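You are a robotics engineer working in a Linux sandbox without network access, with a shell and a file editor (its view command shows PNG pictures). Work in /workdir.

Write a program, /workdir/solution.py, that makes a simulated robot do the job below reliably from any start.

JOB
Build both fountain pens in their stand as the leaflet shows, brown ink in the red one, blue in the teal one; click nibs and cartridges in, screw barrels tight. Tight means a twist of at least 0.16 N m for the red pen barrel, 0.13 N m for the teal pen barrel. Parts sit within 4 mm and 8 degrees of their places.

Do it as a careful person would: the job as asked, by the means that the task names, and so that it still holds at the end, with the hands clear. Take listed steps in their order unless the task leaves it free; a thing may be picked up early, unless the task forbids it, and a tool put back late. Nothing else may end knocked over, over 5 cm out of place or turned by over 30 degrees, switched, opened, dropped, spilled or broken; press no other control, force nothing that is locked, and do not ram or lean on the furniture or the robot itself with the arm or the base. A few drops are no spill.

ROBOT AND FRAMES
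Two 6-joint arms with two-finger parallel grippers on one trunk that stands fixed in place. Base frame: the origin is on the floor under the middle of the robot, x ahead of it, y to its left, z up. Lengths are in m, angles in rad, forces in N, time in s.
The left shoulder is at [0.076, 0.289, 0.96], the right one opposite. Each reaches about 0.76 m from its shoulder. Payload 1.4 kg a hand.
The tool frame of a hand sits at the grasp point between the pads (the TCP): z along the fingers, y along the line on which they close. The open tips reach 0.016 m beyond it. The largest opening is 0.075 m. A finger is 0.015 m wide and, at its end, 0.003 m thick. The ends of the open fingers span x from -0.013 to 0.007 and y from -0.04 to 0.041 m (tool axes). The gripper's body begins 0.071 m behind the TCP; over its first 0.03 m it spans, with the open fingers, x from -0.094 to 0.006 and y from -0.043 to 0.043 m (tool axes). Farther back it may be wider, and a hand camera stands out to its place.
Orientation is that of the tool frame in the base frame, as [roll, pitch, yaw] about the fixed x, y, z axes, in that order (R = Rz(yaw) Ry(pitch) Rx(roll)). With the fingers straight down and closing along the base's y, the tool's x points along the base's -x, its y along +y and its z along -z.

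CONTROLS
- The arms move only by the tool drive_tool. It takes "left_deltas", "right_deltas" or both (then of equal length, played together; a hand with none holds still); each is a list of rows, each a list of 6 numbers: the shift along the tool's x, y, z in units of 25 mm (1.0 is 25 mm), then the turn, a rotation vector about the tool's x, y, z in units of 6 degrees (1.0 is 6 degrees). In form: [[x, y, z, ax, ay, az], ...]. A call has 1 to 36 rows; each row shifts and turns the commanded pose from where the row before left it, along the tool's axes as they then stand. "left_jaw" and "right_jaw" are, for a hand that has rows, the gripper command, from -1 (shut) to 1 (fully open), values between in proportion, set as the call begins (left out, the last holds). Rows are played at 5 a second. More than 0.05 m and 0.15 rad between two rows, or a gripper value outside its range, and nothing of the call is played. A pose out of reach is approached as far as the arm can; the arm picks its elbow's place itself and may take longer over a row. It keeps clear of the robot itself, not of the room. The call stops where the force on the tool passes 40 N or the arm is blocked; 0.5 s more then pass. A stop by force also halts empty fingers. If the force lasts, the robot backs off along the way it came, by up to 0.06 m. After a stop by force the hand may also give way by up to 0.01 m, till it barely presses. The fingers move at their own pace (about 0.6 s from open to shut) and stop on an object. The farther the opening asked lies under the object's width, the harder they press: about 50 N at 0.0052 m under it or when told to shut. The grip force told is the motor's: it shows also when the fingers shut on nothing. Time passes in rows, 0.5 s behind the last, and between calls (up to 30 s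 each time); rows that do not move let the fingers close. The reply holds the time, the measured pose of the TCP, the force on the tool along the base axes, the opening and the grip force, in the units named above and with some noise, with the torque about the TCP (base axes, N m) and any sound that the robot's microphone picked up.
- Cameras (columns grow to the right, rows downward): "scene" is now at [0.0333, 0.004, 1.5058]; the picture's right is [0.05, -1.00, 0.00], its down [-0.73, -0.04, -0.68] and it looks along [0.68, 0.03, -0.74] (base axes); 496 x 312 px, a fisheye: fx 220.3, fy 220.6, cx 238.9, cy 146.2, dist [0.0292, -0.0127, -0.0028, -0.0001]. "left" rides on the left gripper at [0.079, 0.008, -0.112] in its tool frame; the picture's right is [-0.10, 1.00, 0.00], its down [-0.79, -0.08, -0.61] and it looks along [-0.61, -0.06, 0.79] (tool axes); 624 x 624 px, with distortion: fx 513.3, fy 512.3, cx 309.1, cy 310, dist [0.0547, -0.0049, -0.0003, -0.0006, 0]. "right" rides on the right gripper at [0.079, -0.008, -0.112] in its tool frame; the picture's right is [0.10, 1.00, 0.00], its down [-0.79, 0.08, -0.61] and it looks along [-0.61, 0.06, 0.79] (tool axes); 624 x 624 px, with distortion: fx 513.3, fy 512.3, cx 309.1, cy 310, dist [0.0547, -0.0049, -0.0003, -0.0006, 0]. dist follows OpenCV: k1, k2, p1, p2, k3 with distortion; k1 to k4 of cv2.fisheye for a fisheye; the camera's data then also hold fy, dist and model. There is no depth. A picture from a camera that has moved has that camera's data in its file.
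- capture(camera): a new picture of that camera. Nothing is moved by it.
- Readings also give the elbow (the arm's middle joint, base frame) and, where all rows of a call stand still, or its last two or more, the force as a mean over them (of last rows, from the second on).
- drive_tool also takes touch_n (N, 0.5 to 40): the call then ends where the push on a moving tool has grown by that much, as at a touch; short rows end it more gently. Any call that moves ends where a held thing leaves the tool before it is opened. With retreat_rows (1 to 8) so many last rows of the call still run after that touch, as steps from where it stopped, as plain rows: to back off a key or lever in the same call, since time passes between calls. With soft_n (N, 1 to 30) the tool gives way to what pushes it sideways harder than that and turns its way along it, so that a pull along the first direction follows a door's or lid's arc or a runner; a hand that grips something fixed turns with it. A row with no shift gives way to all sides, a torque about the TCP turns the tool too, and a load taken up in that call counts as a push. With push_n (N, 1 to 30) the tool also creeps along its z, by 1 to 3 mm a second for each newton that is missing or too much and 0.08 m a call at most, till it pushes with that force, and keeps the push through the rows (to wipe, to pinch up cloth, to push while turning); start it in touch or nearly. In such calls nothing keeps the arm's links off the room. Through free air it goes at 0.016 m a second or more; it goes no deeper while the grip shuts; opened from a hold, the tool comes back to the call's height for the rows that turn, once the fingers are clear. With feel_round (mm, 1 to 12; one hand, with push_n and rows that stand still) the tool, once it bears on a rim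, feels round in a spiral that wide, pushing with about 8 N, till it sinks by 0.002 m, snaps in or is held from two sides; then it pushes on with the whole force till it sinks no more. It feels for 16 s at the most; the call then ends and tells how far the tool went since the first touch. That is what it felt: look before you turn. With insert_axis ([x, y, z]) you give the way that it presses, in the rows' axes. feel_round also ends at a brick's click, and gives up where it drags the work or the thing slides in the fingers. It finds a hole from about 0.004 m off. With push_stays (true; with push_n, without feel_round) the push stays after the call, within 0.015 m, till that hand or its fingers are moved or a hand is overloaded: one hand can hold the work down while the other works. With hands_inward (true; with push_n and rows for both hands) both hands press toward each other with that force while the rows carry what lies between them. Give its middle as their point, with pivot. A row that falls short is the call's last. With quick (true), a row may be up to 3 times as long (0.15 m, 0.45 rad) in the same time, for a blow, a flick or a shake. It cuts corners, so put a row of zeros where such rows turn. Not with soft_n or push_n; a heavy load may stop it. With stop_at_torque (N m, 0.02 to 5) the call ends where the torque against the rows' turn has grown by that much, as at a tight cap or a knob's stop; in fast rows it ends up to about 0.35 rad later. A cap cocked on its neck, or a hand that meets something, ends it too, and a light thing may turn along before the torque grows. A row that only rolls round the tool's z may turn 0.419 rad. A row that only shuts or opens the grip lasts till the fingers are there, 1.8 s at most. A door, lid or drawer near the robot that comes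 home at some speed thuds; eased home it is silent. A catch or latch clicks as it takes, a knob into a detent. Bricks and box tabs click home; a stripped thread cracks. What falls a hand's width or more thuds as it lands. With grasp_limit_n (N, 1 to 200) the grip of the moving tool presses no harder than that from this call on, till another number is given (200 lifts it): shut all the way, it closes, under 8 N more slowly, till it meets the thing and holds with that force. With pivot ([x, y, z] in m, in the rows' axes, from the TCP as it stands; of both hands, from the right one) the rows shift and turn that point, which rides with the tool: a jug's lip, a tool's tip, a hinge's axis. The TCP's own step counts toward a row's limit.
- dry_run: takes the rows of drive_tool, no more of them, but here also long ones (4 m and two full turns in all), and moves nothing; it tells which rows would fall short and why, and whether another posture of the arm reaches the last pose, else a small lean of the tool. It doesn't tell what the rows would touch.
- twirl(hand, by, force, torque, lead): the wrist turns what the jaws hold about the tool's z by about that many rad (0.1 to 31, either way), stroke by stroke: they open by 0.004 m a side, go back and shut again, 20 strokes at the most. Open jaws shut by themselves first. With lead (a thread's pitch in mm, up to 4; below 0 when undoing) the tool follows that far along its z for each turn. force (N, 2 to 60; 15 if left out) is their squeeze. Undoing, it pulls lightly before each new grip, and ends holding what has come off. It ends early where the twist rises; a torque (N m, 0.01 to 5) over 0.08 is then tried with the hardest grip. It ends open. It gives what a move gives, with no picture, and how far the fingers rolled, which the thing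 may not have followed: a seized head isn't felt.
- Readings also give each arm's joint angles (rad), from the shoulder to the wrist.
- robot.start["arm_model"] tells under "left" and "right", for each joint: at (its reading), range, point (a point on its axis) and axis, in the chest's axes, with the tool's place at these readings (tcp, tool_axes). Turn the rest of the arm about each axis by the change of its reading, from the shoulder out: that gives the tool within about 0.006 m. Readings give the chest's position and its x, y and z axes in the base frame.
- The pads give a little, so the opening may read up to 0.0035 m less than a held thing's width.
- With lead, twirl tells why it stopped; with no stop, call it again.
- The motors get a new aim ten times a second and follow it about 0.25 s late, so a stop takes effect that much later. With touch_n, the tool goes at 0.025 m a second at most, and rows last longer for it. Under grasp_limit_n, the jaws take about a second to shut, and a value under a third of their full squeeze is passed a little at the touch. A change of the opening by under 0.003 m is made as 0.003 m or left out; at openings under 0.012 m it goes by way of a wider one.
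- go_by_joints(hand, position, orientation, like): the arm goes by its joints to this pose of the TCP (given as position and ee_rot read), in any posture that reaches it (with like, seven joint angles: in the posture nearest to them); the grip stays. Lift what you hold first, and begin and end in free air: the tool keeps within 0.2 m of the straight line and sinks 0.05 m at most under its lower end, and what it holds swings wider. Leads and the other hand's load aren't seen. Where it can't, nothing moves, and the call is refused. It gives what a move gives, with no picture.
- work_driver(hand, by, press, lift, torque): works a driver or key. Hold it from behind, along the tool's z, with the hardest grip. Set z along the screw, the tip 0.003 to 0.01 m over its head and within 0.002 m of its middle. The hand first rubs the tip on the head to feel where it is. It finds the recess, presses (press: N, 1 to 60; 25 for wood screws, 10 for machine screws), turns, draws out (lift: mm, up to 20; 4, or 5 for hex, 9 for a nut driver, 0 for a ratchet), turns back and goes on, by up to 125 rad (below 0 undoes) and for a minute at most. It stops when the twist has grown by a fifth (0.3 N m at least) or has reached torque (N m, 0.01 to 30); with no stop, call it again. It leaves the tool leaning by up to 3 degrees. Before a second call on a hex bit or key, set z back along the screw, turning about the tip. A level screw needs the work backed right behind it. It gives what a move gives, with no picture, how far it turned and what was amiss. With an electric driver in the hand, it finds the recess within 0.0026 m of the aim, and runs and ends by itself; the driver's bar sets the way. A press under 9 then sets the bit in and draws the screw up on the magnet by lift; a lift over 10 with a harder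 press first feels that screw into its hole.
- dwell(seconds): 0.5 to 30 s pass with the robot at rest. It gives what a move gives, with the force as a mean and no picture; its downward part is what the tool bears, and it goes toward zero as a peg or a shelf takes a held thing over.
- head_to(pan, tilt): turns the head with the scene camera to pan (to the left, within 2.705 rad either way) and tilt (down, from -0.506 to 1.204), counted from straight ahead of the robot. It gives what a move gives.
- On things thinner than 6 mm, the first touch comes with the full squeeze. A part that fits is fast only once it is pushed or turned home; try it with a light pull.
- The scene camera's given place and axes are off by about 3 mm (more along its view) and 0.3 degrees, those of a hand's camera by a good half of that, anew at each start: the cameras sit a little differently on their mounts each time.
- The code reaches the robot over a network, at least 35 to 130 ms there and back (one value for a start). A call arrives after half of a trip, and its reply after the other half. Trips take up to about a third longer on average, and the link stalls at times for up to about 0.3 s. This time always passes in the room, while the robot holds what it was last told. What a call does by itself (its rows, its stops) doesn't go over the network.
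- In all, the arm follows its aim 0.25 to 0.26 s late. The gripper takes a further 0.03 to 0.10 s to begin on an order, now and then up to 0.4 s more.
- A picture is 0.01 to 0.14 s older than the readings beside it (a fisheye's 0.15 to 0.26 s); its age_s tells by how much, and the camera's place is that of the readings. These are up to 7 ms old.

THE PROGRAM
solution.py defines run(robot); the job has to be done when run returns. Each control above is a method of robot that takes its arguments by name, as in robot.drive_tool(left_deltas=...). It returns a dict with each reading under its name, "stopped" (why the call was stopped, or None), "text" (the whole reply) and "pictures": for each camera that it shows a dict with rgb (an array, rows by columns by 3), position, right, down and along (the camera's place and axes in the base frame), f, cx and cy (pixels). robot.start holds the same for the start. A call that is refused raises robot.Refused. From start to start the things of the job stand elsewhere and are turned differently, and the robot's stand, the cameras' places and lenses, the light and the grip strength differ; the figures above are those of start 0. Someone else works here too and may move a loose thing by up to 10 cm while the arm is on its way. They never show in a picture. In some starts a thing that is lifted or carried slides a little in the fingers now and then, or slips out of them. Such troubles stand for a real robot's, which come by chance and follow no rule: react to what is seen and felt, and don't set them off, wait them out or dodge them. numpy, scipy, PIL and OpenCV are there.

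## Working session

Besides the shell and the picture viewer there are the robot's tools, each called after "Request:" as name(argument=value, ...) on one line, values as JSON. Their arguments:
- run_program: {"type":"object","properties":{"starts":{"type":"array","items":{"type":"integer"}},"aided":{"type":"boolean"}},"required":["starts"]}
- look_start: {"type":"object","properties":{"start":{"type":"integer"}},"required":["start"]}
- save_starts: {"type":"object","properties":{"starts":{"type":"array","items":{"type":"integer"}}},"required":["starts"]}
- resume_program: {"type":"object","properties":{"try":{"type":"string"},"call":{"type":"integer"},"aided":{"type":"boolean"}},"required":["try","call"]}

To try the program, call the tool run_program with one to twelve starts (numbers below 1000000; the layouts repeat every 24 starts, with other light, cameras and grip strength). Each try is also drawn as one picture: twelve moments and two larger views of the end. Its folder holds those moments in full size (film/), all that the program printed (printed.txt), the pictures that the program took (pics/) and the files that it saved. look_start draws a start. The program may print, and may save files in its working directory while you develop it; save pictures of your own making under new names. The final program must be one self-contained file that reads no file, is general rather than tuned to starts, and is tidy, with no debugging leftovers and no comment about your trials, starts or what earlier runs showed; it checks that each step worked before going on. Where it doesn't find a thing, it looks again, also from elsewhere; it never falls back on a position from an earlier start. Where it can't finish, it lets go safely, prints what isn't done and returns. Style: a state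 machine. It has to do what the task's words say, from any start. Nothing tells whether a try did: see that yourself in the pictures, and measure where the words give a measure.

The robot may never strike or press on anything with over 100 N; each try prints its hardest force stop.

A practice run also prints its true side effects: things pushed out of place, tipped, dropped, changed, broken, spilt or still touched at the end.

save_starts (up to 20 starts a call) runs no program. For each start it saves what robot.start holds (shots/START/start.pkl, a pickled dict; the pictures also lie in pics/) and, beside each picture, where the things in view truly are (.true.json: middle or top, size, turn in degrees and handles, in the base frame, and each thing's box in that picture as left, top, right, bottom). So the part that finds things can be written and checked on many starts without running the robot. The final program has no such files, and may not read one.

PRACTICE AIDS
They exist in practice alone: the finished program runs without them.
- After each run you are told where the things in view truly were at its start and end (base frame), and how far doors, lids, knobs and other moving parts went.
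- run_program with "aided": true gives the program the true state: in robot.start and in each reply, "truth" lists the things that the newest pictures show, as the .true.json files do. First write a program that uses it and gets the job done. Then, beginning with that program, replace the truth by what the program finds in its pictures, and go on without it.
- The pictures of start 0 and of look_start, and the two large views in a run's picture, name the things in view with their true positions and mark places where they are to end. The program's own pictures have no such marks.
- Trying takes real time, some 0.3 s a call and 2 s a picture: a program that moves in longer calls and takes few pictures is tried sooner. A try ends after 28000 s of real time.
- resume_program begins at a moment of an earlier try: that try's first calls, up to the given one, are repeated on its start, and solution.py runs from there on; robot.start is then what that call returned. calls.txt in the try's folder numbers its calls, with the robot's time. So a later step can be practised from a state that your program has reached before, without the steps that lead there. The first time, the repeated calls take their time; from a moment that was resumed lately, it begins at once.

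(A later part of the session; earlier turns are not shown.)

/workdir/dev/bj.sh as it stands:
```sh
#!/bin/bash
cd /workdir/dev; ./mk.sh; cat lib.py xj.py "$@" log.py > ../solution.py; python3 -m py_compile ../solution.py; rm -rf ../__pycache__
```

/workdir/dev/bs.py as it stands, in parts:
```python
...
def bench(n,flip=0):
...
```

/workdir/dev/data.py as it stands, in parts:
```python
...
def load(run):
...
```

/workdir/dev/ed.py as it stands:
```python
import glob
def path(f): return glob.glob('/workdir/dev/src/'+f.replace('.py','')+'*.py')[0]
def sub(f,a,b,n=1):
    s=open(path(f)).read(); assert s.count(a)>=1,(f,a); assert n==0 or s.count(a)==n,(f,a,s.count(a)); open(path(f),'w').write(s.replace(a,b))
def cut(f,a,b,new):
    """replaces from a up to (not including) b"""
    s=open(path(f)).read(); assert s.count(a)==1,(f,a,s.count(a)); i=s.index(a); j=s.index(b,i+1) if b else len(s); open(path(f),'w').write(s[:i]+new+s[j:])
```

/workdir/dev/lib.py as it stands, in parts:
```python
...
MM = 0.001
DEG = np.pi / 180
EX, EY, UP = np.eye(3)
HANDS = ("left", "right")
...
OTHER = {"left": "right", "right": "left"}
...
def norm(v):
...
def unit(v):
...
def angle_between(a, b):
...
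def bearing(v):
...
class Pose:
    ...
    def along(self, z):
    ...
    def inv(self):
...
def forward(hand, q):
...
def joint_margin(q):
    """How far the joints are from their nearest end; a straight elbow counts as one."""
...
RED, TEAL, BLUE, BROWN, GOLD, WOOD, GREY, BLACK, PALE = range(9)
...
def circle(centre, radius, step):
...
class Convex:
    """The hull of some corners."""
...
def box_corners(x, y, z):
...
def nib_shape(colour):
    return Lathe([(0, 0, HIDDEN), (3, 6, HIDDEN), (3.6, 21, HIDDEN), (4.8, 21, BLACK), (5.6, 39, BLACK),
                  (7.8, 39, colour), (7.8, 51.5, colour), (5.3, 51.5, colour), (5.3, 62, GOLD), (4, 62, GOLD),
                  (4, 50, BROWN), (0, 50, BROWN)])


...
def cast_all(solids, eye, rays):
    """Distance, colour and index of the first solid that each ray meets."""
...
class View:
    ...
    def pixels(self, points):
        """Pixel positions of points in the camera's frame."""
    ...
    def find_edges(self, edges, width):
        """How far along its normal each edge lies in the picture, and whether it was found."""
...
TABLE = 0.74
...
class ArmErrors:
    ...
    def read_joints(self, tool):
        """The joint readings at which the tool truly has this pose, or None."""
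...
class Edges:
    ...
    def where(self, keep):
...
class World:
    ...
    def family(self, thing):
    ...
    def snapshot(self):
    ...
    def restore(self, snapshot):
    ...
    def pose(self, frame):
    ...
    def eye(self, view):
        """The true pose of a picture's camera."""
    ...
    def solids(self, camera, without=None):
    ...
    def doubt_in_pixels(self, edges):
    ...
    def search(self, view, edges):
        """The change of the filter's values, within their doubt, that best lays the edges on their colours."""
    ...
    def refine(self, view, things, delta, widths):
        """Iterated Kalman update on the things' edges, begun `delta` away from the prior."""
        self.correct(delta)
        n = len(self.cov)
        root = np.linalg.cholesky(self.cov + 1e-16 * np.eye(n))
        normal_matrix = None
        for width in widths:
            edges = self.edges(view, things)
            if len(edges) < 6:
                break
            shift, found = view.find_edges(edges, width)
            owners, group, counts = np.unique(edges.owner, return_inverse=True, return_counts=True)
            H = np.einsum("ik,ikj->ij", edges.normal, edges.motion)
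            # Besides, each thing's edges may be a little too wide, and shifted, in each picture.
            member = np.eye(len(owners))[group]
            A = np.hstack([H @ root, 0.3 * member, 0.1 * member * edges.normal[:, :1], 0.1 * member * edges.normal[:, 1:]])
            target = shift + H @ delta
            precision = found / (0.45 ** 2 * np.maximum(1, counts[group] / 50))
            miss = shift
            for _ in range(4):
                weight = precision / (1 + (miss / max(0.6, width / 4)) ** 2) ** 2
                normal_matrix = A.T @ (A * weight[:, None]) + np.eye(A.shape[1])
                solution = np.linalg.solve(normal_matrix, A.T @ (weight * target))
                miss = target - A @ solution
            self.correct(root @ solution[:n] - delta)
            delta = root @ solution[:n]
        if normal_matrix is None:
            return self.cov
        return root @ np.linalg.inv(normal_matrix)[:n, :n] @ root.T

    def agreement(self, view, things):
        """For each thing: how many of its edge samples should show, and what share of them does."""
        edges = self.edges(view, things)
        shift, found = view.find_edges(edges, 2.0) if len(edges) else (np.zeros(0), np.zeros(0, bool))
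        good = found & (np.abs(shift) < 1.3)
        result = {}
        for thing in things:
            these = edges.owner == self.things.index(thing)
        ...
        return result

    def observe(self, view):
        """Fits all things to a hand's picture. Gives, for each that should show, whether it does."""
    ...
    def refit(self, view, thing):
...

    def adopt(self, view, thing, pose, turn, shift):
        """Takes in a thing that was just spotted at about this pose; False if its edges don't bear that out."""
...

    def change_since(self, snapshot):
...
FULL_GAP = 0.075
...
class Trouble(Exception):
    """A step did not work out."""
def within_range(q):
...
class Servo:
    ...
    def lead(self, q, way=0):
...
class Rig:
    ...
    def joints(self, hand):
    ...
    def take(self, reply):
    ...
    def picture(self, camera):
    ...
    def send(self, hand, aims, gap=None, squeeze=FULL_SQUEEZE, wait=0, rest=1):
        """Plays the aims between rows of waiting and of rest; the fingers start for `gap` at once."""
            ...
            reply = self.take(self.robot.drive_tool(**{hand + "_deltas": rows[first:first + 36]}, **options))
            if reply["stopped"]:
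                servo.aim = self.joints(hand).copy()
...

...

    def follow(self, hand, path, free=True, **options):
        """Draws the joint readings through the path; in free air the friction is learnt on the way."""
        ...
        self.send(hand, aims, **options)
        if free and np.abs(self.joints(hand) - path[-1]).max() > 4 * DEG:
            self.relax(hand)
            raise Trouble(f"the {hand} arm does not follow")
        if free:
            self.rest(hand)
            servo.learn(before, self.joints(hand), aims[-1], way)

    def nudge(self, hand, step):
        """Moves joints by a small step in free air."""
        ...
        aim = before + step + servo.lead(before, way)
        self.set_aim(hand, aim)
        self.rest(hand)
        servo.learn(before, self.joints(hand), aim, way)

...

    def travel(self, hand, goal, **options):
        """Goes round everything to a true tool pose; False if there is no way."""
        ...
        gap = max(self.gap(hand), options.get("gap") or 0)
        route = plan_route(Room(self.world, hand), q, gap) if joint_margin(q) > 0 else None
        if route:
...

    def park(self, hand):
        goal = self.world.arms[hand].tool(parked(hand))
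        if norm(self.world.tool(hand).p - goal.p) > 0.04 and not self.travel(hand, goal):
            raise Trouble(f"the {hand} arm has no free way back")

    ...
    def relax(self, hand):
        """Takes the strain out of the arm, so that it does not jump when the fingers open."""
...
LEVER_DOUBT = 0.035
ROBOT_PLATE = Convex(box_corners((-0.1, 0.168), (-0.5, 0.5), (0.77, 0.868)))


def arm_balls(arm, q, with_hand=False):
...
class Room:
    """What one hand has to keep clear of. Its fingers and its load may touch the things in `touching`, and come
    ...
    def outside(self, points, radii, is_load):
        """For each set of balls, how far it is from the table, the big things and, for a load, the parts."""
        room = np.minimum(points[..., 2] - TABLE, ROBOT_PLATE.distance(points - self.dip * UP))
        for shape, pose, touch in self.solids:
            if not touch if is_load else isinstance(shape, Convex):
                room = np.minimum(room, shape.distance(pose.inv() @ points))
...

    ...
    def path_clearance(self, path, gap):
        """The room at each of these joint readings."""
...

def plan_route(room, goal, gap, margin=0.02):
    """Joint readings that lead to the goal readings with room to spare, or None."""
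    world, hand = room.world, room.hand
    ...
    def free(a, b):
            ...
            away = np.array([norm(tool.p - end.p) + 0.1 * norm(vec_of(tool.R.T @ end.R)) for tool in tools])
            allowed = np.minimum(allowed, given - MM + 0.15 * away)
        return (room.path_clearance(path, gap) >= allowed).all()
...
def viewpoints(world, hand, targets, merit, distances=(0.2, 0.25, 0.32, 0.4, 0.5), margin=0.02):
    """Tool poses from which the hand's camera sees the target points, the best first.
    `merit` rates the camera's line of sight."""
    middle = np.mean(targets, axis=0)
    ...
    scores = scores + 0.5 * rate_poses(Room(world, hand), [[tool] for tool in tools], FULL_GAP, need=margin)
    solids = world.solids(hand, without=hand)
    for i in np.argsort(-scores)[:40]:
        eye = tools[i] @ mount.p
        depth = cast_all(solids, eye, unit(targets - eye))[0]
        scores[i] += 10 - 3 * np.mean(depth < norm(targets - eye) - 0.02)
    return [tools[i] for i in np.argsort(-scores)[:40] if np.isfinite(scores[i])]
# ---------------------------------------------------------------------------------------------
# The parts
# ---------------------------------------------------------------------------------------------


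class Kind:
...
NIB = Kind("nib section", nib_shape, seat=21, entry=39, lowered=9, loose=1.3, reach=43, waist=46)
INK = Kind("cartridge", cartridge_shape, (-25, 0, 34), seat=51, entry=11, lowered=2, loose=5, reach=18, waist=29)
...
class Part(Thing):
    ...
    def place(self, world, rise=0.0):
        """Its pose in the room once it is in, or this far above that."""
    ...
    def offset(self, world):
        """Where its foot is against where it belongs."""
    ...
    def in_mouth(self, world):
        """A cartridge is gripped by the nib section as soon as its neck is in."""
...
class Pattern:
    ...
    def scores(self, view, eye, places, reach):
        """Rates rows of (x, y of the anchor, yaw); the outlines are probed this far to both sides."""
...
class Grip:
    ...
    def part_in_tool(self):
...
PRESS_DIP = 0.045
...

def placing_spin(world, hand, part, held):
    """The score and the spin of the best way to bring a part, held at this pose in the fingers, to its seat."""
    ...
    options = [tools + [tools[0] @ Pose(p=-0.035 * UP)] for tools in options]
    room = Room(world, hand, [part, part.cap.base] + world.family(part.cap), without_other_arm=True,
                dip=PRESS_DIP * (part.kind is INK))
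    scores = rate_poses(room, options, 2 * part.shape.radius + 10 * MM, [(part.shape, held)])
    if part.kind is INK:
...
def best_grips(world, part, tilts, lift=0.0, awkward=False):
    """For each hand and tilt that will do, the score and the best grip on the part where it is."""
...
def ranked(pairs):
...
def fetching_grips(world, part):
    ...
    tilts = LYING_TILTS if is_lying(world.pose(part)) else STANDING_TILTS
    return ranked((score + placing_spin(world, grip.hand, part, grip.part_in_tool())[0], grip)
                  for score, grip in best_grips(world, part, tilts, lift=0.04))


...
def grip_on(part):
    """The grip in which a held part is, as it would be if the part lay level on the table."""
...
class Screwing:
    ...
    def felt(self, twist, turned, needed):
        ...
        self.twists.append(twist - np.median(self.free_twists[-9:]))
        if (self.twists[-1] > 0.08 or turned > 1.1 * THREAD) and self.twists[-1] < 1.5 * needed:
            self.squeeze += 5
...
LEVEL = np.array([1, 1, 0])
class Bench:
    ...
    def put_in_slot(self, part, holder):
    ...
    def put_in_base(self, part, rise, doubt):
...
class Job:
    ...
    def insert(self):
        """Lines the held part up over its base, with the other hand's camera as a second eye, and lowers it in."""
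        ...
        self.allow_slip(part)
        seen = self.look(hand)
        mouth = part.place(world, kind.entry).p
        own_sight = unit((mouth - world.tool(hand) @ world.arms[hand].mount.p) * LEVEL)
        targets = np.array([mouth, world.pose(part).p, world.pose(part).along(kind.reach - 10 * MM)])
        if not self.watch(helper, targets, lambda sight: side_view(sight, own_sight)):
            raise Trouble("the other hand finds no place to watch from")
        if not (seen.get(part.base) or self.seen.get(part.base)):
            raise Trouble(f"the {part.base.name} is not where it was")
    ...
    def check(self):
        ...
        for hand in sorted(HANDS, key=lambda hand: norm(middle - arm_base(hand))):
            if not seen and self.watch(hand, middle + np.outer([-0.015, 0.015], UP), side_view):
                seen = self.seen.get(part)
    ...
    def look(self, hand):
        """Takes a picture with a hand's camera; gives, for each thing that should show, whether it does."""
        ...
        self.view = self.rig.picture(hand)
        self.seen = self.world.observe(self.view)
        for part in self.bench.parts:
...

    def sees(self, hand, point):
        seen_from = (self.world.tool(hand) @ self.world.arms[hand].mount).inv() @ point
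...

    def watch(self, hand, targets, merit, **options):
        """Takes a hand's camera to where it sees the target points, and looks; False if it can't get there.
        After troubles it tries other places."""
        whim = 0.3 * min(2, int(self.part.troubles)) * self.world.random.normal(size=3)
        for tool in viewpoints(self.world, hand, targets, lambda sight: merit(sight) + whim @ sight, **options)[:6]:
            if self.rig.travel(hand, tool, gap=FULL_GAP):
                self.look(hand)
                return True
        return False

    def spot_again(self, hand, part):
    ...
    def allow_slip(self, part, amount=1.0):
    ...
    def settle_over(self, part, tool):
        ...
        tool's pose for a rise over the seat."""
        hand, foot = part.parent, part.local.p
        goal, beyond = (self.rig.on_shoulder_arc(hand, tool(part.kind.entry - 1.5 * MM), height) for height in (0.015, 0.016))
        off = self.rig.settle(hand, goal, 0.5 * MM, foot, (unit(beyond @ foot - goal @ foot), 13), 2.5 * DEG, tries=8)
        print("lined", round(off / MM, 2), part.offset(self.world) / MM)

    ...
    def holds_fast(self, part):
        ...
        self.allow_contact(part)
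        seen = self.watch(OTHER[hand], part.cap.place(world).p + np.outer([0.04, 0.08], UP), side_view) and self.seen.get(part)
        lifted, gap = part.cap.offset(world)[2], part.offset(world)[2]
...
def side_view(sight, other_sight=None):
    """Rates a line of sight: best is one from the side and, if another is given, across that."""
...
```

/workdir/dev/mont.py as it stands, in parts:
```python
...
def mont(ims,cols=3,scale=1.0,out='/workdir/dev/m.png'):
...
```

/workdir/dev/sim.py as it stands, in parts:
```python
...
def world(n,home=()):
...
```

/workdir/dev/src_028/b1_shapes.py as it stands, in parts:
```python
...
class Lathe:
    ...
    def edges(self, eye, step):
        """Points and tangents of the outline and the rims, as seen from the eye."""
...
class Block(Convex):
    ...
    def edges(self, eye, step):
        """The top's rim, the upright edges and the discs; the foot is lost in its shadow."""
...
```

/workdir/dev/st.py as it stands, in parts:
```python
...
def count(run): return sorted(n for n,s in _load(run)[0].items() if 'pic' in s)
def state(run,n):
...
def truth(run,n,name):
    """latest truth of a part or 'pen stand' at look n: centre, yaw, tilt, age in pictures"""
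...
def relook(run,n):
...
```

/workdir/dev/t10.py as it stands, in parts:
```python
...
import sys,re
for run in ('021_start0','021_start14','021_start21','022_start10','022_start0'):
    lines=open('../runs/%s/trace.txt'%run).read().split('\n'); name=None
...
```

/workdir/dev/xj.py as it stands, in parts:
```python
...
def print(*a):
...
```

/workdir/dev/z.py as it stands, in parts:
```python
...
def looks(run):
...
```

```bash
cd /workdir/dev; sed -n '/^class Lathe/,/^class Convex/p' src/b1_shapes.py; cat > t8.py <<'E'
from st import *
import collections
R=collections.defaultdict(lambda:[0,0])
for run in ['029_start0','029_start17','029_start3','029_start7','022_start5','022_start10']:
    for n in count(run):
        w,b,v=state(run,n); p=b.part
        if p is None or p.kind is not NIB or p.local is None: continue
        w.observe(v)
        if getattr(p,'share',0)<0.4: continue
        if not w.refit(v,p):
            e=w.edges(v,[p])
            if len(e)<14: continue
            w.cov=w.refine(v,[p],np.zeros(len(w.cov)),(4,2.5))
        e=w.edges(v,[p])
        if not len(e): continue
        sh,f=v.find_edges(e,2.0); g=f&(abs(sh)<1.3)
        P=w.pose(p); loc=P.inv()@e.point; ang=angle_between(P.axis,unit(w.eye(v).p-P.along(.04)))/DEG
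        for z,r,k in zip(loc[:,2]/MM,norm(loc[:,:2])/MM,g):
            seg='21' if z<21.3 else 'blk' if z<38.7 else ('39i' if r<6.5 else '39o') if z<39.3 else 'body' if z<51.2 else ('51i' if r<6.5 else '51o') if z<51.8 else 'thr' if z<61.7 else ('62i' if r<4.6 else '62o')
            key=(int(ang//20)*20,seg); R[key][0]+=k; R[key][1]+=1
segs=['21','blk','39i','39o','body','51i','51o','thr','62i','62o']; print('   ',*['%9s'%s for s in segs])
for a in range(0,180,20):
    print('%3d'%a,*['%3d/%5d'%(100*R[a,s][0]/max(1,R[a,s][1]),R[a,s][1]) for s in segs])
E
python3 t8.py
```

```text
class Lathe:
    """A solid of revolution about z, from a profile of (radius, height in mm, colour up to there)."""

    def __init__(self, profile):
        points = np.array([row[:2] for row in profile], float) * MM
        self.r0, self.z0 = points[:-1].T
        self.r1, self.z1 = points[1:].T
        self.z1 = np.where(np.abs(self.z1 - self.z0) < 1e-6, self.z0 + 1e-6, self.z1)
        self.slope = (self.r1 - self.r0) / (self.z1 - self.z0)
        self.colours = np.array([row[2] for row in profile[1:]])
        self.length, self.radius = points[:, 1].max(), points[:, 0].max()
        self.centre = np.array([0, 0, self.length / 2])
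        self.bound = np.hypot(self.length / 2, self.radius)
        self.rims = points[points[:, 0] > MM]

    def radius_at(self, z):
        z = np.asarray(z, float)[..., None]
        inside = (z >= np.minimum(self.z0, self.z1)) & (z <= np.maximum(self.z0, self.z1))
        return np.where(inside, self.r0 + self.slope * (z - self.z0), 0).max(-1)

    def colour_at(self, z):
        z = np.clip(z, 1e-5, self.length - 1e-5)[:, None]
        inside = (z >= np.minimum(self.z0, self.z1)) & (z <= np.maximum(self.z0, self.z1))
        return self.colours[np.where(inside, self.r0 + self.slope * (z - self.z0), 0).argmax(-1)]

    def area_of(self, colour):
        """How much of the side view has this colour."""
        return ((self.r0 + self.r1) * np.maximum(self.z1 - self.z0, 0))[self.colours == colour].sum()

    def cast(self, eye, rays):
        """Distance to the first surface along each ray, and the colour there."""
        dx, dy, dz = (rays[:, i, None] for i in range(3))
        flat = np.abs(self.slope) > 50
        slope = np.where(flat, 0, self.slope)
        r = self.r0 + slope * (eye[2] - self.z0)
        a = dx * dx + dy * dy - (slope * dz) ** 2
        b = eye[0] * dx + eye[1] * dy - r * slope * dz
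        with np.errstate(invalid="ignore", divide="ignore"):
            root = np.sqrt(b * b - a * (eye[0] ** 2 + eye[1] ** 2 - r * r))
            t = (self.z0 - eye[2]) / dz
            rho = np.hypot(eye[0] + t * dx, eye[1] + t * dy)
            best = np.where(flat & (t > 0) & ((rho - self.r0) * (rho - self.r1) <= 0), t, np.inf)
            for t in ((-b - root) / a, (-b + root) / a):
                z = eye[2] + t * dz
                hit = ~flat & (t > 0) & ((z - self.z0) * (z - self.z1) <= 0)
                best = np.minimum(best, np.where(hit, t, np.inf))
        return best.min(1), self.colours[best.argmin(1)]

    def edges(self, eye, step):
        """Points and tangents of the outline and the rims, as seen from the eye."""
        points, tangents = [], []
        away, azimuth = np.hypot(eye[0], eye[1]), bearing(eye)
        for r0, z0, z1, slope in zip(self.r0, self.z0, self.z1, self.slope):
            if z1 - z0 < 1.5 * MM:
                continue
            n = max(1, int((z1 - z0) / step))
            z = z0 + (np.arange(n) + 0.5) / n * (z1 - z0)
            r = r0 + slope * (z - z0)
            cosine = (r0 + slope * (eye[2] - z0)) / max(away, 1e-6)
            if abs(cosine) < 1:
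                for a in azimuth + np.array([1, -1]) * np.arccos(cosine):
                    points.append(np.c_[r * np.cos(a), r * np.sin(a), z])
                    tangents.append(np.tile([slope * np.cos(a), slope * np.sin(a), 1], (n, 1)))
        for r, z in self.rims:
            ring, ring_tangents = circle([0, 0, z], r, step)
            points.append(ring)
            tangents.append(ring_tangents)
        return np.vstack(points), np.vstack(tangents)

    def distance(self, points):
        z = np.clip(points[..., 2], 1e-5, self.length - 1e-5)
        out = np.hypot(points[..., 0], points[..., 1]) - self.radius_at(z)
        return np.hypot(np.maximum(out, 0), points[..., 2] - z) + np.minimum(out, 0)

    @functools.cache
    def balls(self):
        """Centres and radii of balls that fill the shape."""
        z = np.linspace(3 * MM, self.length - 3 * MM, int(self.length / (6 * MM)))
        return np.outer(z, UP), self.radius_at(z)


def circle(centre, radius, step):
    a = np.linspace(0, 2 * np.pi, max(10, int(2 * np.pi * radius / step)), endpoint=False)
    return centre + radius * np.c_[np.cos(a), np.sin(a), 0 * a], np.c_[-np.sin(a), np.cos(a), 0 * a]


class Convex:
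           21       blk       39i       39o      body       51i       51o       thr       62i       62o
  0  22/   31   0/    0   0/    0  16/   59 100/   24  61/   72  72/   18  90/   74   3/  120  71/   81
 20  31/  516  39/  131   0/    0  42/  715  84/  333  74/  884  70/  258  93/  672   6/ 1363  73/  954
 40  75/  193  92/  450   0/    5  62/  750  88/  900  95/  822  75/  533  86/  808  65/  968  50/  685
 60  72/  111  69/  360  16/    6  87/  227  90/  270  82/  203  58/  165  82/  302  38/  154  46/  202
 80  75/  337  87/ 1363  92/  584  72/  587  90/  500  82/  103  53/  755  63/  434  37/   43  54/  673
100  91/  174  83/  919  82/  477  14/  214  89/  130   0/    0  41/  436  82/  101   0/    0  65/  427
120   0/    0  92/   28  94/   19  83/   12 100/   24   0/    0  69/   23 100/    4   0/    0  77/   18
140   0/    0  98/  101  98/   67  70/   40  88/   27   0/    0  57/   52 100/    2   0/    0  93/   49
160   0/    0   0/    0   0/    0   0/    0   0/    0   0/    0   0/    0   0/    0   0/    0   0/    0
```

```bash
cd /workdir/dev; python3 cl.py 029_start17 16 31 | cut -c1-100; python3 - <<'E'
import data,numpy as np
np.set_printoptions(precision=1,suppress=True,linewidth=170)
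L,_=data.load('029_start17')
for i in range(17,31):
    if L[i][0]=='go_by_joints': print(i,np.degrees(np.delete(L[i][1]['like'],2)))
E
sed -n 3,12p ../runs/029_start17/trace.txt | cut -c1-150
```

```text
16 drive l 7 q [ 43.2  74.1  28.8  49.6 115.3  37.5] p [532. -80. 811.] F [-8.  6.  2.] g32.0  
17 go_by l 0 q [ 43.2  73.8  29.3  49.3 115.3  37.5] p [532. -80. 812.] F [-4.  3. -1.] g32.0  
18 cap left
19 go_by l 0 q [ 42.8  74.4  27.9  49.9 113.4  37.6] p [533. -81. 811.] F [-4.  2. -0.] g32.0  
20 go_by l 0 q [ 42.8  73.8  29.2  49.3 113.2  37.5] p [532. -81. 810.] F [-3.  2. -1.] g32.0  
21 go_by l 0 q [ 42.8  73.7  29.2  48.4 112.7  37.6] p [534. -85. 813.] F [ 1. -2. -0.] g32.0  
22 go_by l 0 q [ 42.8  73.7  29.5  48.  112.6  37.6] p [534. -86. 812.] F [-1.  0. -0.] g32.0  
23 go_by l 0 q [ 42.7  73.7  29.6  48.2 112.7  37.5] p [534. -84. 811.] F [-1. -0.  0.] g32.0  
24 go_by l 0 q [ 42.8  73.9  29.1  48.9 112.6  37.6] p [533. -84. 811.] F [-1.  1.  0.] g32.0  
25 go_by l 0 q [ 42.8  74.1  28.4  49.1 112.8  37.9] p [533. -84. 812.] F [-3.  3. -1.] g32.0  
26 go_by l 0 q [ 42.8  74.   28.7  49.  112.8  38. ] p [533. -84. 812.] F [-3.  2. -0.] g32.0  
27 go_by l 0 q [ 42.8  74.   28.7  49.  112.8  37.5] p [533. -84. 812.] F [-2.  1. -0.] g32.0  
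28 go_by l 0 q [ 42.8  73.6  29.4  48.6 112.8  37.5] p [533. -84. 812.] F [-1. -1.  0.] g32.0  
29 go_by l 0 q [ 43.1  73.   30.8  47.2 114.8  37.5] p [536. -82. 813.] F [ 1. -1.  2.] g32.0  
30 go_by l 0 q [ 43.   74.   28.8  48.3 115.2  37.5] p [538. -81. 813.] F [-4.  4.  0.] g32.0  
31 drive l 2 q [ 43.   73.3  30.3  47.5 115.2  37.5] p [537. -81. 813.] F [ 1. -0. -0.] g32.0  
17 [ 43.1  73.8  28.6  49.6 115.2  37.3]
19 [ 42.4  73.9  28.8  47.3 111.7  37.2]
20 [ 42.7  74.5  27.5  50.1 113.3  37.4]
21 [ 42.7  73.8  28.8  46.8 111.6  37.4]
22 [ 42.6  73.7  28.8  48.1 112.5  37.4]
23 [ 42.6  73.7  29.   49.8 113.8  37.4]
24 [ 42.6  73.7  29.2  48.1 112.5  37.4]
25 [ 42.6  73.9  28.7  48.7 114.2  38.8]
26 [ 42.6  74.1  28.1  48.9 112.8  37.8]
27 [ 42.7  74.   28.3  48.8 112.9  36.7]
28 [ 42.6  74.   28.3  48.8 112.8  37.4]
29 [ 43.5  73.6  31.2  45.8 116.5  37.4]
30 [ 42.9  73.1  30.5  47.  114.9  37.3]
    holder [ 507. -100.  740.] 30
    holder [495.88 274.21 740.  ] -11
    peg [571.95 -62.5  786.  ] 30
    peg [569.58 260.29 786.  ] -11
    red cap [520.45 269.57 764.  ] -11
    brown cartridge [ 485.35 -112.5   774.  ] 30
    red barrel [569.58 260.29 786.  ] -11
    teal cap [528.65 -87.5  764.  ] 30
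    blue cartridge [471.32 278.86 774.  ] -11
    teal barrel [571.95 -62.5  786.  ] 30
```

```bash
cd /workdir/dev; cat > e30.py <<'E'
from ed import *
sub('b2','''(4, 50, BROWN), (0, 50, BROWN)])''','''(4, 50, GOLD), (0, 50, GOLD)])''')
# fits
cut('d_','''    def agreement(''','''    def adopt(''','''    def agreement(self, view, thing):
        """How many of a thing's edge samples should show, and what share of them does.
        Black counts less: it mirrors what is around it."""
        edges = self.edges(view, [thing])
        if not len(edges):
            return 0, 0.0
        shift, found = view.find_edges(edges, 2.0)
        return len(edges), np.average(found & (np.abs(shift) < 1.3), weights=np.where(edges.inner == BLACK, 0.5, 1))

    def observe(self, view, doubted=()):
        """Fits all things to a hand's picture. Gives, for each that should show, whether it does.
        The `doubted` things have to fit especially well."""
        before = self.snapshot()
        prior = self.cov
        counts = np.bincount(self.edges(view, self.things).owner, minlength=len(self.things))
        order = sorted(self.things, key=lambda thing: -counts[self.things.index(thing)])
        accepted, seen = [], {}
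        for thing in order:
            if counts[self.things.index(thing)] < 8:
                continue
            edges = self.edges(view, [thing])
            if len(edges) < 14:
                continue
            # What lies in the shade between a camera's own fingers is easily mistaken.
            least = 0.72 if thing in doubted else 0.66 if thing.parent == view.camera else 0.5
            seen[thing] = self.fit(view, thing, edges, least)
            if seen[thing]:
                accepted.append(thing)
        if accepted:
            delta = self.change_since(before)
            self.restore(before)
            self.cov = prior
            self.cov = self.refine(view, accepted, delta, (2.5, 2))
        return seen

    def fit(self, view, thing, edges, least):
        """Fits one thing: first where it is expected, then by a search within its doubt."""
        start = self.snapshot()
        doubt = self.doubt_in_pixels(edges)
        best = (0.0, None)
        for attempt in range(3):
            if attempt == 0 and doubt > 12:
                continue
            delta = self.search(view, edges) if attempt else np.zeros(len(self.cov))
            self.cov = self.refine(view, [thing], delta, (6, 4, 2.5) if doubt > 1.5 else (3, 2))
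            count, share = self.agreement(view, thing)
            share *= min(1, count / (0.6 * len(edges)))
            if share > best[0]:
                best = (share, self.snapshot())
            self.restore(start)
            if share > 0.75 or doubt < 2:
                break
        thing.share = best[0]
        if best[0] >= least:
            self.restore(best[1])
        return best[0] >= least

    def refit(self, view, thing):
        edges = self.edges(view, [thing])
        return len(edges) >= 14 and self.fit(view, thing, edges, 0.5)

''')
cut('j_','''        self.seen = self.world.observe(self.view)''','''    def sees(''','''        world, before = self.world, self.world.snapshot()
        self.seen = world.observe(self.view)
        at_stake = [self.bench.stand, *self.bench.holders, self.part, self.part.base]
        missed = [thing for thing in dict.fromkeys(at_stake) if self.seen.get(thing) is False]
        if missed:
            first = world.snapshot()
            world.restore(before)
            for thing in missed:
                self.doubt_anew(thing)
            seen = world.observe(self.view, missed)
            if any(map(seen.get, missed)):
                self.seen = seen
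            else:
                world.restore(first)
        return self.seen

    def doubt_anew(self, thing):
        """Allows for a thing having moved more than was expected."""
        if thing.parent in HANDS:
            self.allow_slip(thing, 3)
        elif thing.parent is None:
            self.world.doubt(thing, 4 * DEG * UP, 7 * MM * LEVEL)
        else:
            self.world.doubt(thing, 3 * DEG * LEVEL, MM * LEVEL + 3 * MM * UP)

''')
sub('j_','''    def watch(self, hand, targets, merit, **options):
        """Takes a hand's camera to where it sees the target points, and looks; False if it can't get there.
        After troubles it tries other places."""
        whim = 0.3 * min(2, int(self.part.troubles)) * self.world.random.normal(size=3)
        for tool in viewpoints(self.world, hand, targets, lambda sight: merit(sight) + whim @ sight, **options)[:6]:
            if self.rig.travel(hand, tool, gap=FULL_GAP):
                self.look(hand)
                return True
        return False
''','''    def watch(self, hand, targets, merit, wanted=(), **options):
        """Takes a hand's camera to where it sees the target points, and looks. While one of the `wanted`
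        things does not show, it tries other sides. False if it gets to no such place."""
        tried = []

        def rate(sight):
            return merit(sight) - 3 * sum(max(0, 1 - angle_between(sight, old) / (30 * DEG)) for old in tried)

        while len(tried) < 3 and not (tried and all(map(self.seen.get, wanted))):
            if not any(self.rig.travel(hand, tool, gap=FULL_GAP)
                       for tool in viewpoints(self.world, hand, targets, rate, **options)[:6]):
                break
            self.look(hand)
            tried.append(unit(np.mean(targets, axis=0) - self.world.eye(self.view).p))
        return bool(tried)
''')
sub('j_','''        if not self.watch(helper, targets, lambda sight: side_view(sight, own_sight)):
            raise Trouble("the other hand finds no place to watch from")
''','''        if not self.watch(helper, targets, lambda sight: side_view(sight, own_sight), [part, part.base]):
            raise Trouble("the other hand finds no place to watch from")
''')
sub('j_','''np.outer([-0.015, 0.015], UP), side_view):''','''np.outer([-0.015, 0.015], UP), side_view, [part]):''')
sub('j_','''np.outer([0.04, 0.08], UP), side_view) and''','''np.outer([0.04, 0.08], UP), side_view, [part]) and''')
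sub('j_','''            self.look(hand)
            self.look(OTHER[hand])
            if part.in_mouth(world) and part.cap.offset(world)[2] > 3 * MM:
                return False
            if not self.seen.get(part):
                raise''','''            seen = [self.look(eye).get(part) for eye in (hand, OTHER[hand])]
            if part.in_mouth(world) and part.cap.offset(world)[2] > 3 * MM:
                return False
            if not any(seen) and part.troubles < 2:
                raise''')
sub('j_','''        hand, foot = part.parent, part.local.p
''','''        hand, foot = part.parent, part.local.p
        if not can_place(self.world, part, tool(part.kind.lowered)):
            raise Trouble("it has turned in the fingers")
''')
sub('h_','''    room = Room(world, hand, [part, part.cap.base] + world.family(part.cap), without_other_arm=True,
                dip=PRESS_DIP * (part.kind is INK))
''','''    room = placing_room(world, hand, part)
''')
sub('h_','''def placing_spin(''','''def placing_room(world, hand, part):
    return Room(world, hand, [part, part.cap.base] + world.family(part.cap), without_other_arm=True,
                dip=PRESS_DIP * (part.kind is INK))


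def can_place(world, part, tool):
    """Whether the arm still has the room to bring a held part to its seat with this tool pose."""
    room, q = placing_room(world, part.parent, part), world.arms[part.parent].read_joints(tool)
    return joint_margin(q) > 0.04 and room.path_clearance([q], 2 * part.shape.radius)[0] > -MM


def placing_spin(''')
sub('h_','''    return ranked((score + placing_spin(world, grip.hand, part, grip.part_in_tool())[0], grip)
                  for score, grip in best_grips(world, part, tilts, lift=0.04))
''','''    rated = [((score, placing_spin(world, grip.hand, part, grip.part_in_tool())[0]), grip)
             for score, grip in best_grips(world, part, tilts, lift=0.04)]
    return ranked((sum(scores) + min(scores), grip) for scores, grip in rated)
''')
sub('h_','''and self.twists[-1] < 1.5 * needed:''','''and max(self.twists[-2:]) < 1.5 * needed:''')
# mast, escape, backdrop
sub('f1','''(0.77, 0.868)))
''','''(0.77, 0.868)))
ROBOT_MAST = Convex(box_corners((-0.3, 0.0), (-0.2, 0.2), (0.77, 1.7)))
''')
sub('f1','''ROBOT_PLATE.distance(points - self.dip * UP))
''','''ROBOT_PLATE.distance(points - self.dip * UP))
        room = np.minimum(room, ROBOT_MAST.distance(points))
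''')
sub('f1','''def plan_route(room, goal, gap, margin=0.02):
    """Joint readings that lead to the goal readings with room to spare, or None."""''','''def plan_route(room, goal, gap, widening, margin=0.02):
    """Joint readings that lead to the goal readings with room to spare, or None. Where there is little room
    at an end, it has to grow at the rate of `widening` away from there."""''')
sub('f1','given - MM + 0.15 * away','given - MM + widening * away')
cut('f1','''    solids = world.solids(hand, without=hand)
    for i in''','''\0''' if 0 else '''    return [tools[i] for i in np.argsort(-scores)[:40]''','''    solids = world.solids(hand, without=hand)
    around = [(shape, pose) for shape, pose in solids
              if not (isinstance(shape, Lathe) and shape.distance(pose.inv() @ targets).min() < 3 * MM)]
    for i in np.argsort(-scores)[:60]:
        eye = tools[i] @ mount.p
        rays, distance = unit(targets - eye), norm(targets - eye)
        depth, colour, _ = cast_all(around, eye, rays)
        on_table = targets[:, 2] - TABLE < 0.24 * -rays[:, 2]
        plain_backdrop = np.where(np.isfinite(depth), np.isin(colour, (GREY, WOOD)), on_table)
        scores[i] += 10 - 3 * np.mean(depth < distance - 0.02) + 0.6 * np.mean(plain_backdrop)
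''')
sub('f1','''the best first.
    `merit` rates the camera's line of sight."""''','''the best first: nothing
    should be before them, and something plain behind. `merit` rates the camera's line of sight."""''')
sub('e_','''    def travel(self, hand, goal, **options):''','''    def travel(self, hand, goal, widening=0.15, **options):''')
sub('e_','''plan_route(Room(self.world, hand), q, gap) if''','''plan_route(Room(self.world, hand), q, gap, widening) if''')
sub('e_','''        if norm(self.world.tool(hand).p - goal.p) > 0.04 and not self.travel(hand, goal):
            raise''','''        if norm(self.world.tool(hand).p - goal.p) < 0.04:
            return
        if not any(self.travel(hand, goal, widening) for widening in (0.15, 0.04, 0, -0.04)):
            raise''')
cut('e_','''            if reply["stopped"]:''','''    def follow(''','''            if reply["stopped"] or "out of reach" in reply["text"]:
                servo.aim = self.joints(hand).copy()
                self.set_aim(hand, servo.aim + servo.lead(servo.aim))
                raise Trouble(f"the {hand} arm was stopped ({reply['stopped'] or 'out of reach'})")

    def set_aim(self, hand, aim):
        """Sets the commanded joints outright; False if that is refused."""
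        aim = within_range(aim)
        tool = forward(hand, aim)
        try:
            self.take(self.robot.go_by_joints(hand=hand, position=tool.p.tolist(), like=np.insert(aim, 2, 0).tolist(),
                                              orientation=Rotation.from_matrix(tool.R).as_euler("xyz").tolist()))
        except self.robot.Refused:
            return False
        self.servos[hand].aim = aim
        return True

    def step_to(self, hand, aim):
        """A short step of the aim in free air. Rows are the second choice: at full reach they lose a little of it."""
        if not self.set_aim(hand, aim):
            self.send(hand, [aim])

    def rest(self, hand):
        """Puts each aim midway in its joint's friction, so that the joint stays put while others move."""
        self.step_to(hand, self.joints(hand) + self.servos[hand].lead(self.joints(hand)))

''')
sub('e_','''        if free and np.abs(self.joints(hand) - path[-1]).max() > 4 * DEG:
            self.relax(hand)
            raise Trouble(f"the {hand} arm does not follow")
        if free:
            self.rest(hand)
''','''        if free:
            self.rest(hand)
            if np.abs(self.joints(hand) - path[-1]).max() > 4 * DEG:
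                raise Trouble(f"the {hand} arm does not follow")
''')
sub('e_','''        self.set_aim(hand, aim)
        self.rest(hand)''','''        self.step_to(hand, aim)
        self.rest(hand)''')
E
python3 e30.py && ./bj.sh && cat pl.py | head -40; grep -n "agreement" *.py | grep -v "^lib\|^e30" | head
```

```text
import os; os.environ['OMP_NUM_THREADS']='1'
from bs import *
import sys,time
for n in map(int,sys.argv[1:]):
    w,b,T=bench(n); s='%2d'%n; b.overview=None
    order=sorted(b.parts,key=lambda p:((CAP,NIB,INK,BARREL).index(p.kind),-(b.stand.local@p.cap.seat.p)[0]))
    for p in order:
        s+=' |'+p.name[0]+p.kind.name[0].upper()
        if p.local is not None:
            g=fetching_grips(w,p); s+=' '+(gs(g[0]) if g else 'mv' if p.kind is NIB and moving_grips(w,p) else '**NONE**')
        b.put_in_base(p,0,0)
        if p.kind is NIB:
            g=pressing_grips(w,p); s+=' p:'+(gs(g[0]) if g else '**NONE**')
        if p.kind is BARREL:
            g=screwing_plans(w,p.cap); s+=' s:'+('%s,%s,%d(%d)'%(gs(g[0].hold),gs(g[0].turn),round(g[0].angle/DEG),len(g)) if g else '**NONE**')
    print(s,flush=True)
id0.py:13:            cov=w.refine(v,[t],np.zeros(len(w.cov)),(3,2,2)); c,sh=w.agreement(v,[t])[t]
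```

```bash
cd /workdir/dev; cat > t9.py <<'E'
from st import *
import sys
for a in sys.argv[1:]:
    run,ns=a.split(':')
    for n in map(int,ns.split(',')):
        w,b,v,seen=relook(run,n); p=b.part
        print(run,n,v.camera[0],' '.join('%s:%d%s'%(''.join(x[:3] for x in k.name.split()[:2]),100*k.share,'' if s else '!') for k,s in seen.items()),'tilt %.0f'%(grip_on(p).tilt/DEG) if p.held else '')
E
python3 t9.py 029_start0:55,56,57 029_start3:27,28,77 029_start7:25,68,69,71 029_start17:31,33,56,57,58
cat > t10.py <<'E'
from st import *
import sys,time
for a in sys.argv[1:]:
    run,ns=a.split(':')
    for n in map(int,ns.split(',')):
        w,b,v=state(run,n); p=b.part; hand=p.parent; kind=p.kind
        mouth=p.place(w,kind.entry).p; own=unit((mouth-w.tool(hand)@w.arms[hand].mount.p)*LEVEL)
        T=np.array([mouth,w.pose(p).p,w.pose(p).along(kind.reach-10*MM)]); t=time.time()
        V=viewpoints(w,OTHER[hand],T,lambda s:side_view(s,own))
        f=lambda e:'(%.0f %.0f %.2f)'%(bearing(T.mean(0)-e)/DEG,np.degrees(np.arcsin(unit(T.mean(0)-e)[2])),norm(T.mean(0)-e))
        print(run,n,'own %.0f'%(bearing(own)/DEG),'was',f(w.eye(v).p),'now',*[f(x@w.arms[OTHER[hand]].mount.p) for x in V[:5]],'%.1fs'%(time.time()-t))
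E
python3 t10.py 029_start7:69 029_start3:28 029_start17:31,57 029_start0:34,49,70,91
```

```text
029_start0 55 r sta:86 teanib:22! rednib:76 teacap:77 redcap:86 
029_start0 56 r sta:89 teanib:15! rednib:73 teacap:75 redcap:95 
029_start0 57 r sta:96 teabar:73 teanib:20! teacap:66 rednib:75 redcap:93 blucar:100 redbar:100 
029_start3 27 l teanib:74 redbar:71 redcap:84 teacap:66 sta:97 hol:84 tilt -65
029_start3 28 r redbar:91 sta:97 teabar:69 teacap:86 redcap:92 teanib:58 tilt -65
029_start3 77 l teabar:71 hol:39! brocar:83 
029_start7 25 l teanib:54 redbar:90 
029_start7 68 l redbar:87 rednib:79 sta:88 teanib:91 hol:100 redcap:48! blucar:92 teacap:100 tilt -45
029_start7 69 r sta:100 redbar:93 redcap:83 teanib:83 teacap:73 rednib:60 hol:100 tilt -54
029_start7 71 r sta:98 redbar:94 redcap:88 teanib:81 teacap:69 rednib:59 hol:100 tilt -55
029_start17 31 r sta:100 teabar:86 redcap:93 teacap:84 hol:100 blucar:100 rednib:81 teanib:93 redbar:100 tilt 74
029_start17 33 r sta:100 teabar:87 redcap:86 teacap:88 redbar:100 blucar:100 hol:100 rednib:93 teanib:75 tilt 79
029_start17 56 l sta:90 teanib:86 rednib:44! redcap:56 redbar:64 teabar:79 teacap:100 tilt -55
029_start17 57 r teabar:82 sta:96 redcap:83 hol:96 brocar:100 teacap:100 tilt -55
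029_start17 58 l sta:94 teanib:97 rednib:77 redcap:34! teabar:60 redbar:79 teacap:100 tilt -47
029_start7 69 own 48 was (108 -17 0.32) now (108 -17 0.32) (108 -30 0.32) (93 -30 0.40) (93 -17 0.40) (93 -17 0.50) 0.1s
029_start3 28 own 49 was (108 -17 0.32) now (107 -17 0.32) (108 -30 0.32) (93 -30 0.40) (92 -17 0.40) (93 -30 0.32) 0.1s
029_start17 31 own 17 was (78 -17 0.40) now (78 -17 0.40) (78 -30 0.40) (63 -30 0.40) (63 -17 0.40) (78 -17 0.50) 0.1s
029_start17 57 own 49 was (77 -17 0.40) now (78 -17 0.40) (78 -17 0.50) (33 -30 0.50) (63 -30 0.50) (48 -30 0.50) 0.1s
029_start0 34 own 4 was (-77 -17 0.32) now (-78 -30 0.32) (-77 -17 0.32) (-77 -17 0.40) (-92 -17 0.25) (-63 -30 0.40) 0.1s
029_start0 49 own -4 was (78 -16 0.32) now (78 -17 0.32) (78 -17 0.40) (78 -30 0.40) (63 -30 0.40) (63 -17 0.40) 0.1s
029_start0 70 own 26 was (78 -16 0.40) now (78 -30 0.40) (78 -17 0.40) (78 -17 0.32) (63 -30 0.40) (63 -17 0.40) 0.1s
029_start0 91 own -34 was (63 -17 0.32) now (63 -17 0.32) (48 -17 0.32) (78 -17 0.32) (63 -30 0.32) (63 -17 0.40) 0.1s
```

```bash
cd /workdir/dev; cat > t11.py <<'E'
from st import *
import sys
from mont import mont
ims=[]
for a in sys.argv[2:]:
    run,ns=a.split(':')
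    for n in map(int,ns.split(',')):
        w0,b0,v=state(run,n); w,b,v,seen=relook(run,n); p=b.part; t=truth(run,n,p.name)
        f=lambda w,p:'%.0f'%(angle_between(w.pose(p).axis,UP)/DEG)
        print(run,n,v.camera[0],seen.get(p),'lean before',f(w0,b0.part),'after',f(w,p),'truth',t[2],'age',t[3],'err',((w.pose(p).along(p.shape.length/2)-t[0])/MM).round(1))
        c=w.pose(p).along(p.shape.length*.6); e=w.eye(v); q=e.inv()@c; uv=v.pixels(q[None])[0]; r=float(sys.argv[1])*MM*v.focal[0]/q[2]; S=340
        im=np.clip(v.image[:,:,::-1],0,255).astype(np.uint8); M=cv2.getRotationMatrix2D(tuple(map(float,uv)),180,S/(2*r)); M[:,2]+=S/2-uv
        o=np.clip(cv2.warpAffine(im,M,(S,S),flags=cv2.INTER_CUBIC)*1.3,0,255).astype(np.uint8); e=w.edges(v,[p])
        if len(e):
            sh,fd=v.find_edges(e,2.0)
            for u,d,k in zip(e.uv@M[:,:2].T+M[:,2],sh,fd): cv2.circle(o,tuple(np.round(u*8).astype(int)),9,(0,255,0) if k and abs(d)<1.3 else (255,0,255),-1,cv2.LINE_AA,3)
        cv2.putText(o,'%s %d'%(run[9:],n),(3,15),0,.5,(255,0,255),1); ims.append(o)
mont(ims,4,1.0)
E
python3 t11.py 28 029_start7:67,68,69,70 029_start17:55,56,58,33 029_start0:54,55 029_start3:27,28
```

```text
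029_start7 67 l True lean before 90 after 81 truth 90 age 0 err [-1.1  0.9 -3.5]
029_start7 68 l True lean before 1 after 10 truth 1 age 0 err [ 4.9  5.7 -1.6]
029_start7 69 r True lean before 1 after 2 truth 1 age 0 err [ 0.5  4.2 -0.2]
029_start7 70 l True lean before 2 after 10 truth 2 age 0 err [ 4.3  6.1 -1.9]
029_start17 55 l True lean before 89 after 85 truth 90 age 0 err [-2.7  0.9 -1.7]
029_start17 56 l False lean before 1 after 1 truth 2 age 0 err [-2.6  0.7  2.2]
029_start17 58 l True lean before 3 after 5 truth 3 age 0 err [ 1.   3.  -0.7]
029_start17 33 r True lean before 6 after 6 truth 3 age 0 err [-0.5  1.7  0.1]
029_start0 54 r False lean before 4 after 4 truth 0 age 0 err [ 2.3  6.1 -1.3]
029_start0 55 r False lean before 4 after 4 truth 0 age 0 err [-0.2  5.3 -1.4]
029_start3 27 l True lean before 0 after 2 truth 2 age 0 err [ 3.   3.7 -1.8]
029_start3 28 r True lean before 1 after 1 truth 2 age 0 err [ 3.   2.3 -0.3]
```

View /workdir/dev/m.png

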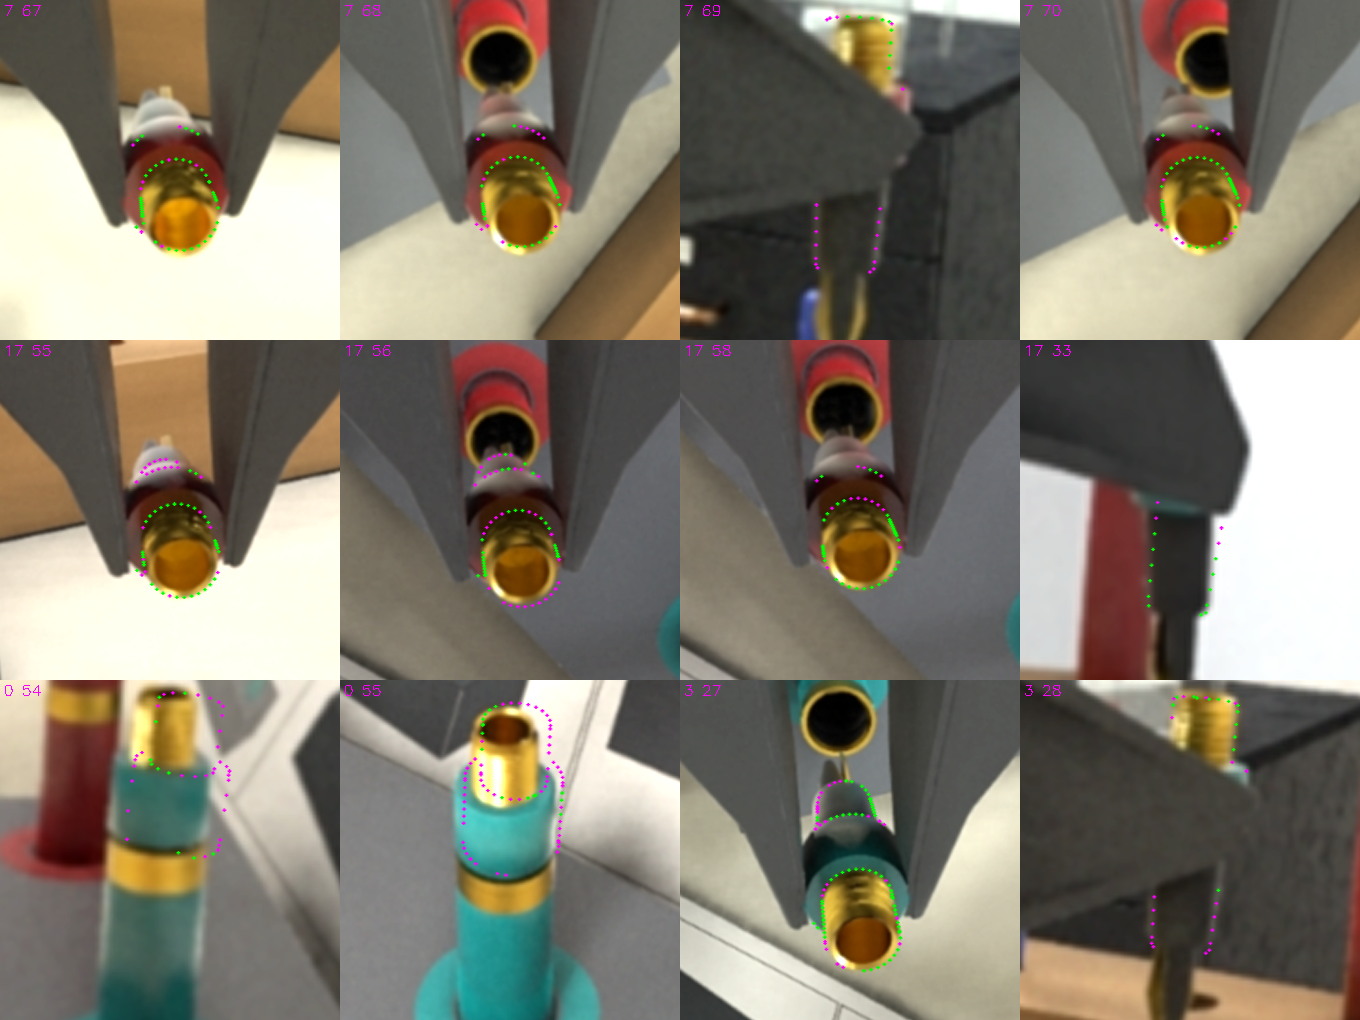

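```bash
cd /workdir/dev; cat > e31.py <<'E'
from ed import *
sub('d_','''            # Besides, each thing's edges may be a little too wide, and shifted, in each picture.
            member = np.eye(len(owners))[group]
            A = np.hstack([H @ root, 0.3 * member, 0.1 * member * edges.normal[:, :1], 0.1 * member * edges.normal[:, 1:]])
''','''            # Besides, each thing's edges may be a little too wide, and shifted, in each picture;
            # and a camera cannot tell how what its own hand holds is pitched.
            member = np.eye(len(owners))[group]
            pitches = [thing.slot.start + 1 for thing in things if thing.parent == view.camera]
            A = np.hstack([H @ root, 0.3 * member, 0.1 * member * edges.normal[:, :1], 0.1 * member * edges.normal[:, 1:],
                           15 * DEG * H[:, pitches]])
''')
sub('d_','if share > best[0]:','if share > best[0] + 0.06:')
sub('d_','least = 0.72 if thing in doubted else 0.66 if thing.parent == view.camera else 0.5','least = 0.66 if thing in doubted or thing.parent == view.camera else 0.5')
sub('j_','''        else:
            self.world.doubt(thing, 3 * DEG * LEVEL, MM * LEVEL + 3 * MM * UP)
''','''        elif thing.parent is thing.base:
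            self.bench.put_in_base(thing, thing.offset(self.world)[2], 3 * MM)
        else:
            self.bench.put_in_slot(thing, thing.parent)
''')
E
python3 e31.py && ./bj.sh; python3 t11.py 28 029_start7:67,68,69,70 029_start17:55,56,58,33 029_start0:53,54,55 029_start3:27;  python3 t9.py 029_start0:53,54,55 029_start3:77,78
```

```text
029_start7 67 l True lean before 90 after 89 truth 90 age 0 err [-0.8  0.4 -0.3]
029_start7 68 l False lean before 1 after 1 truth 1 age 0 err [ 1.2  2.6 -0.6]
029_start7 69 r True lean before 1 after 2 truth 1 age 0 err [ 0.5  4.2 -0.2]
029_start7 70 l False lean before 2 after 2 truth 2 age 0 err [ 0.7  3.  -0.9]
029_start17 55 l False lean before 89 after 89 truth 90 age 0 err [-2.9  2.8  0.7]
029_start17 56 l False lean before 1 after 1 truth 2 age 0 err [-2.6  0.7  2.2]
029_start17 58 l False lean before 3 after 3 truth 3 age 0 err [-2.6  0.3  1.7]
029_start17 33 r True lean before 6 after 6 truth 3 age 0 err [-0.5  1.7  0.1]
029_start0 53 l True lean before 3 after 2 truth 0 age 0 err [0.2 6.3 0.4]
029_start0 54 r False lean before 4 after 4 truth 0 age 0 err [ 2.3  6.1 -1.3]
029_start0 55 r False lean before 4 after 4 truth 0 age 0 err [-0.2  5.3 -1.4]
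029_start3 27 l True lean before 0 after 1 truth 2 age 0 err [ 3.   3.8 -1.8]
029_start0 53 l teanib:71 sta:88 rednib:32! teacap:59 redcap:79 
029_start0 54 r teabar:59 sta:96 teanib:17! teacap:72 rednib:80 hol:100 redcap:95 brocar:100 blucar:90 
029_start0 55 r sta:86 teanib:22! rednib:76 teacap:77 redcap:86 
029_start3 77 l teabar:71 hol:39! brocar:92 
029_start3 78 l teabar:87 hol:36! brocar:73 
```

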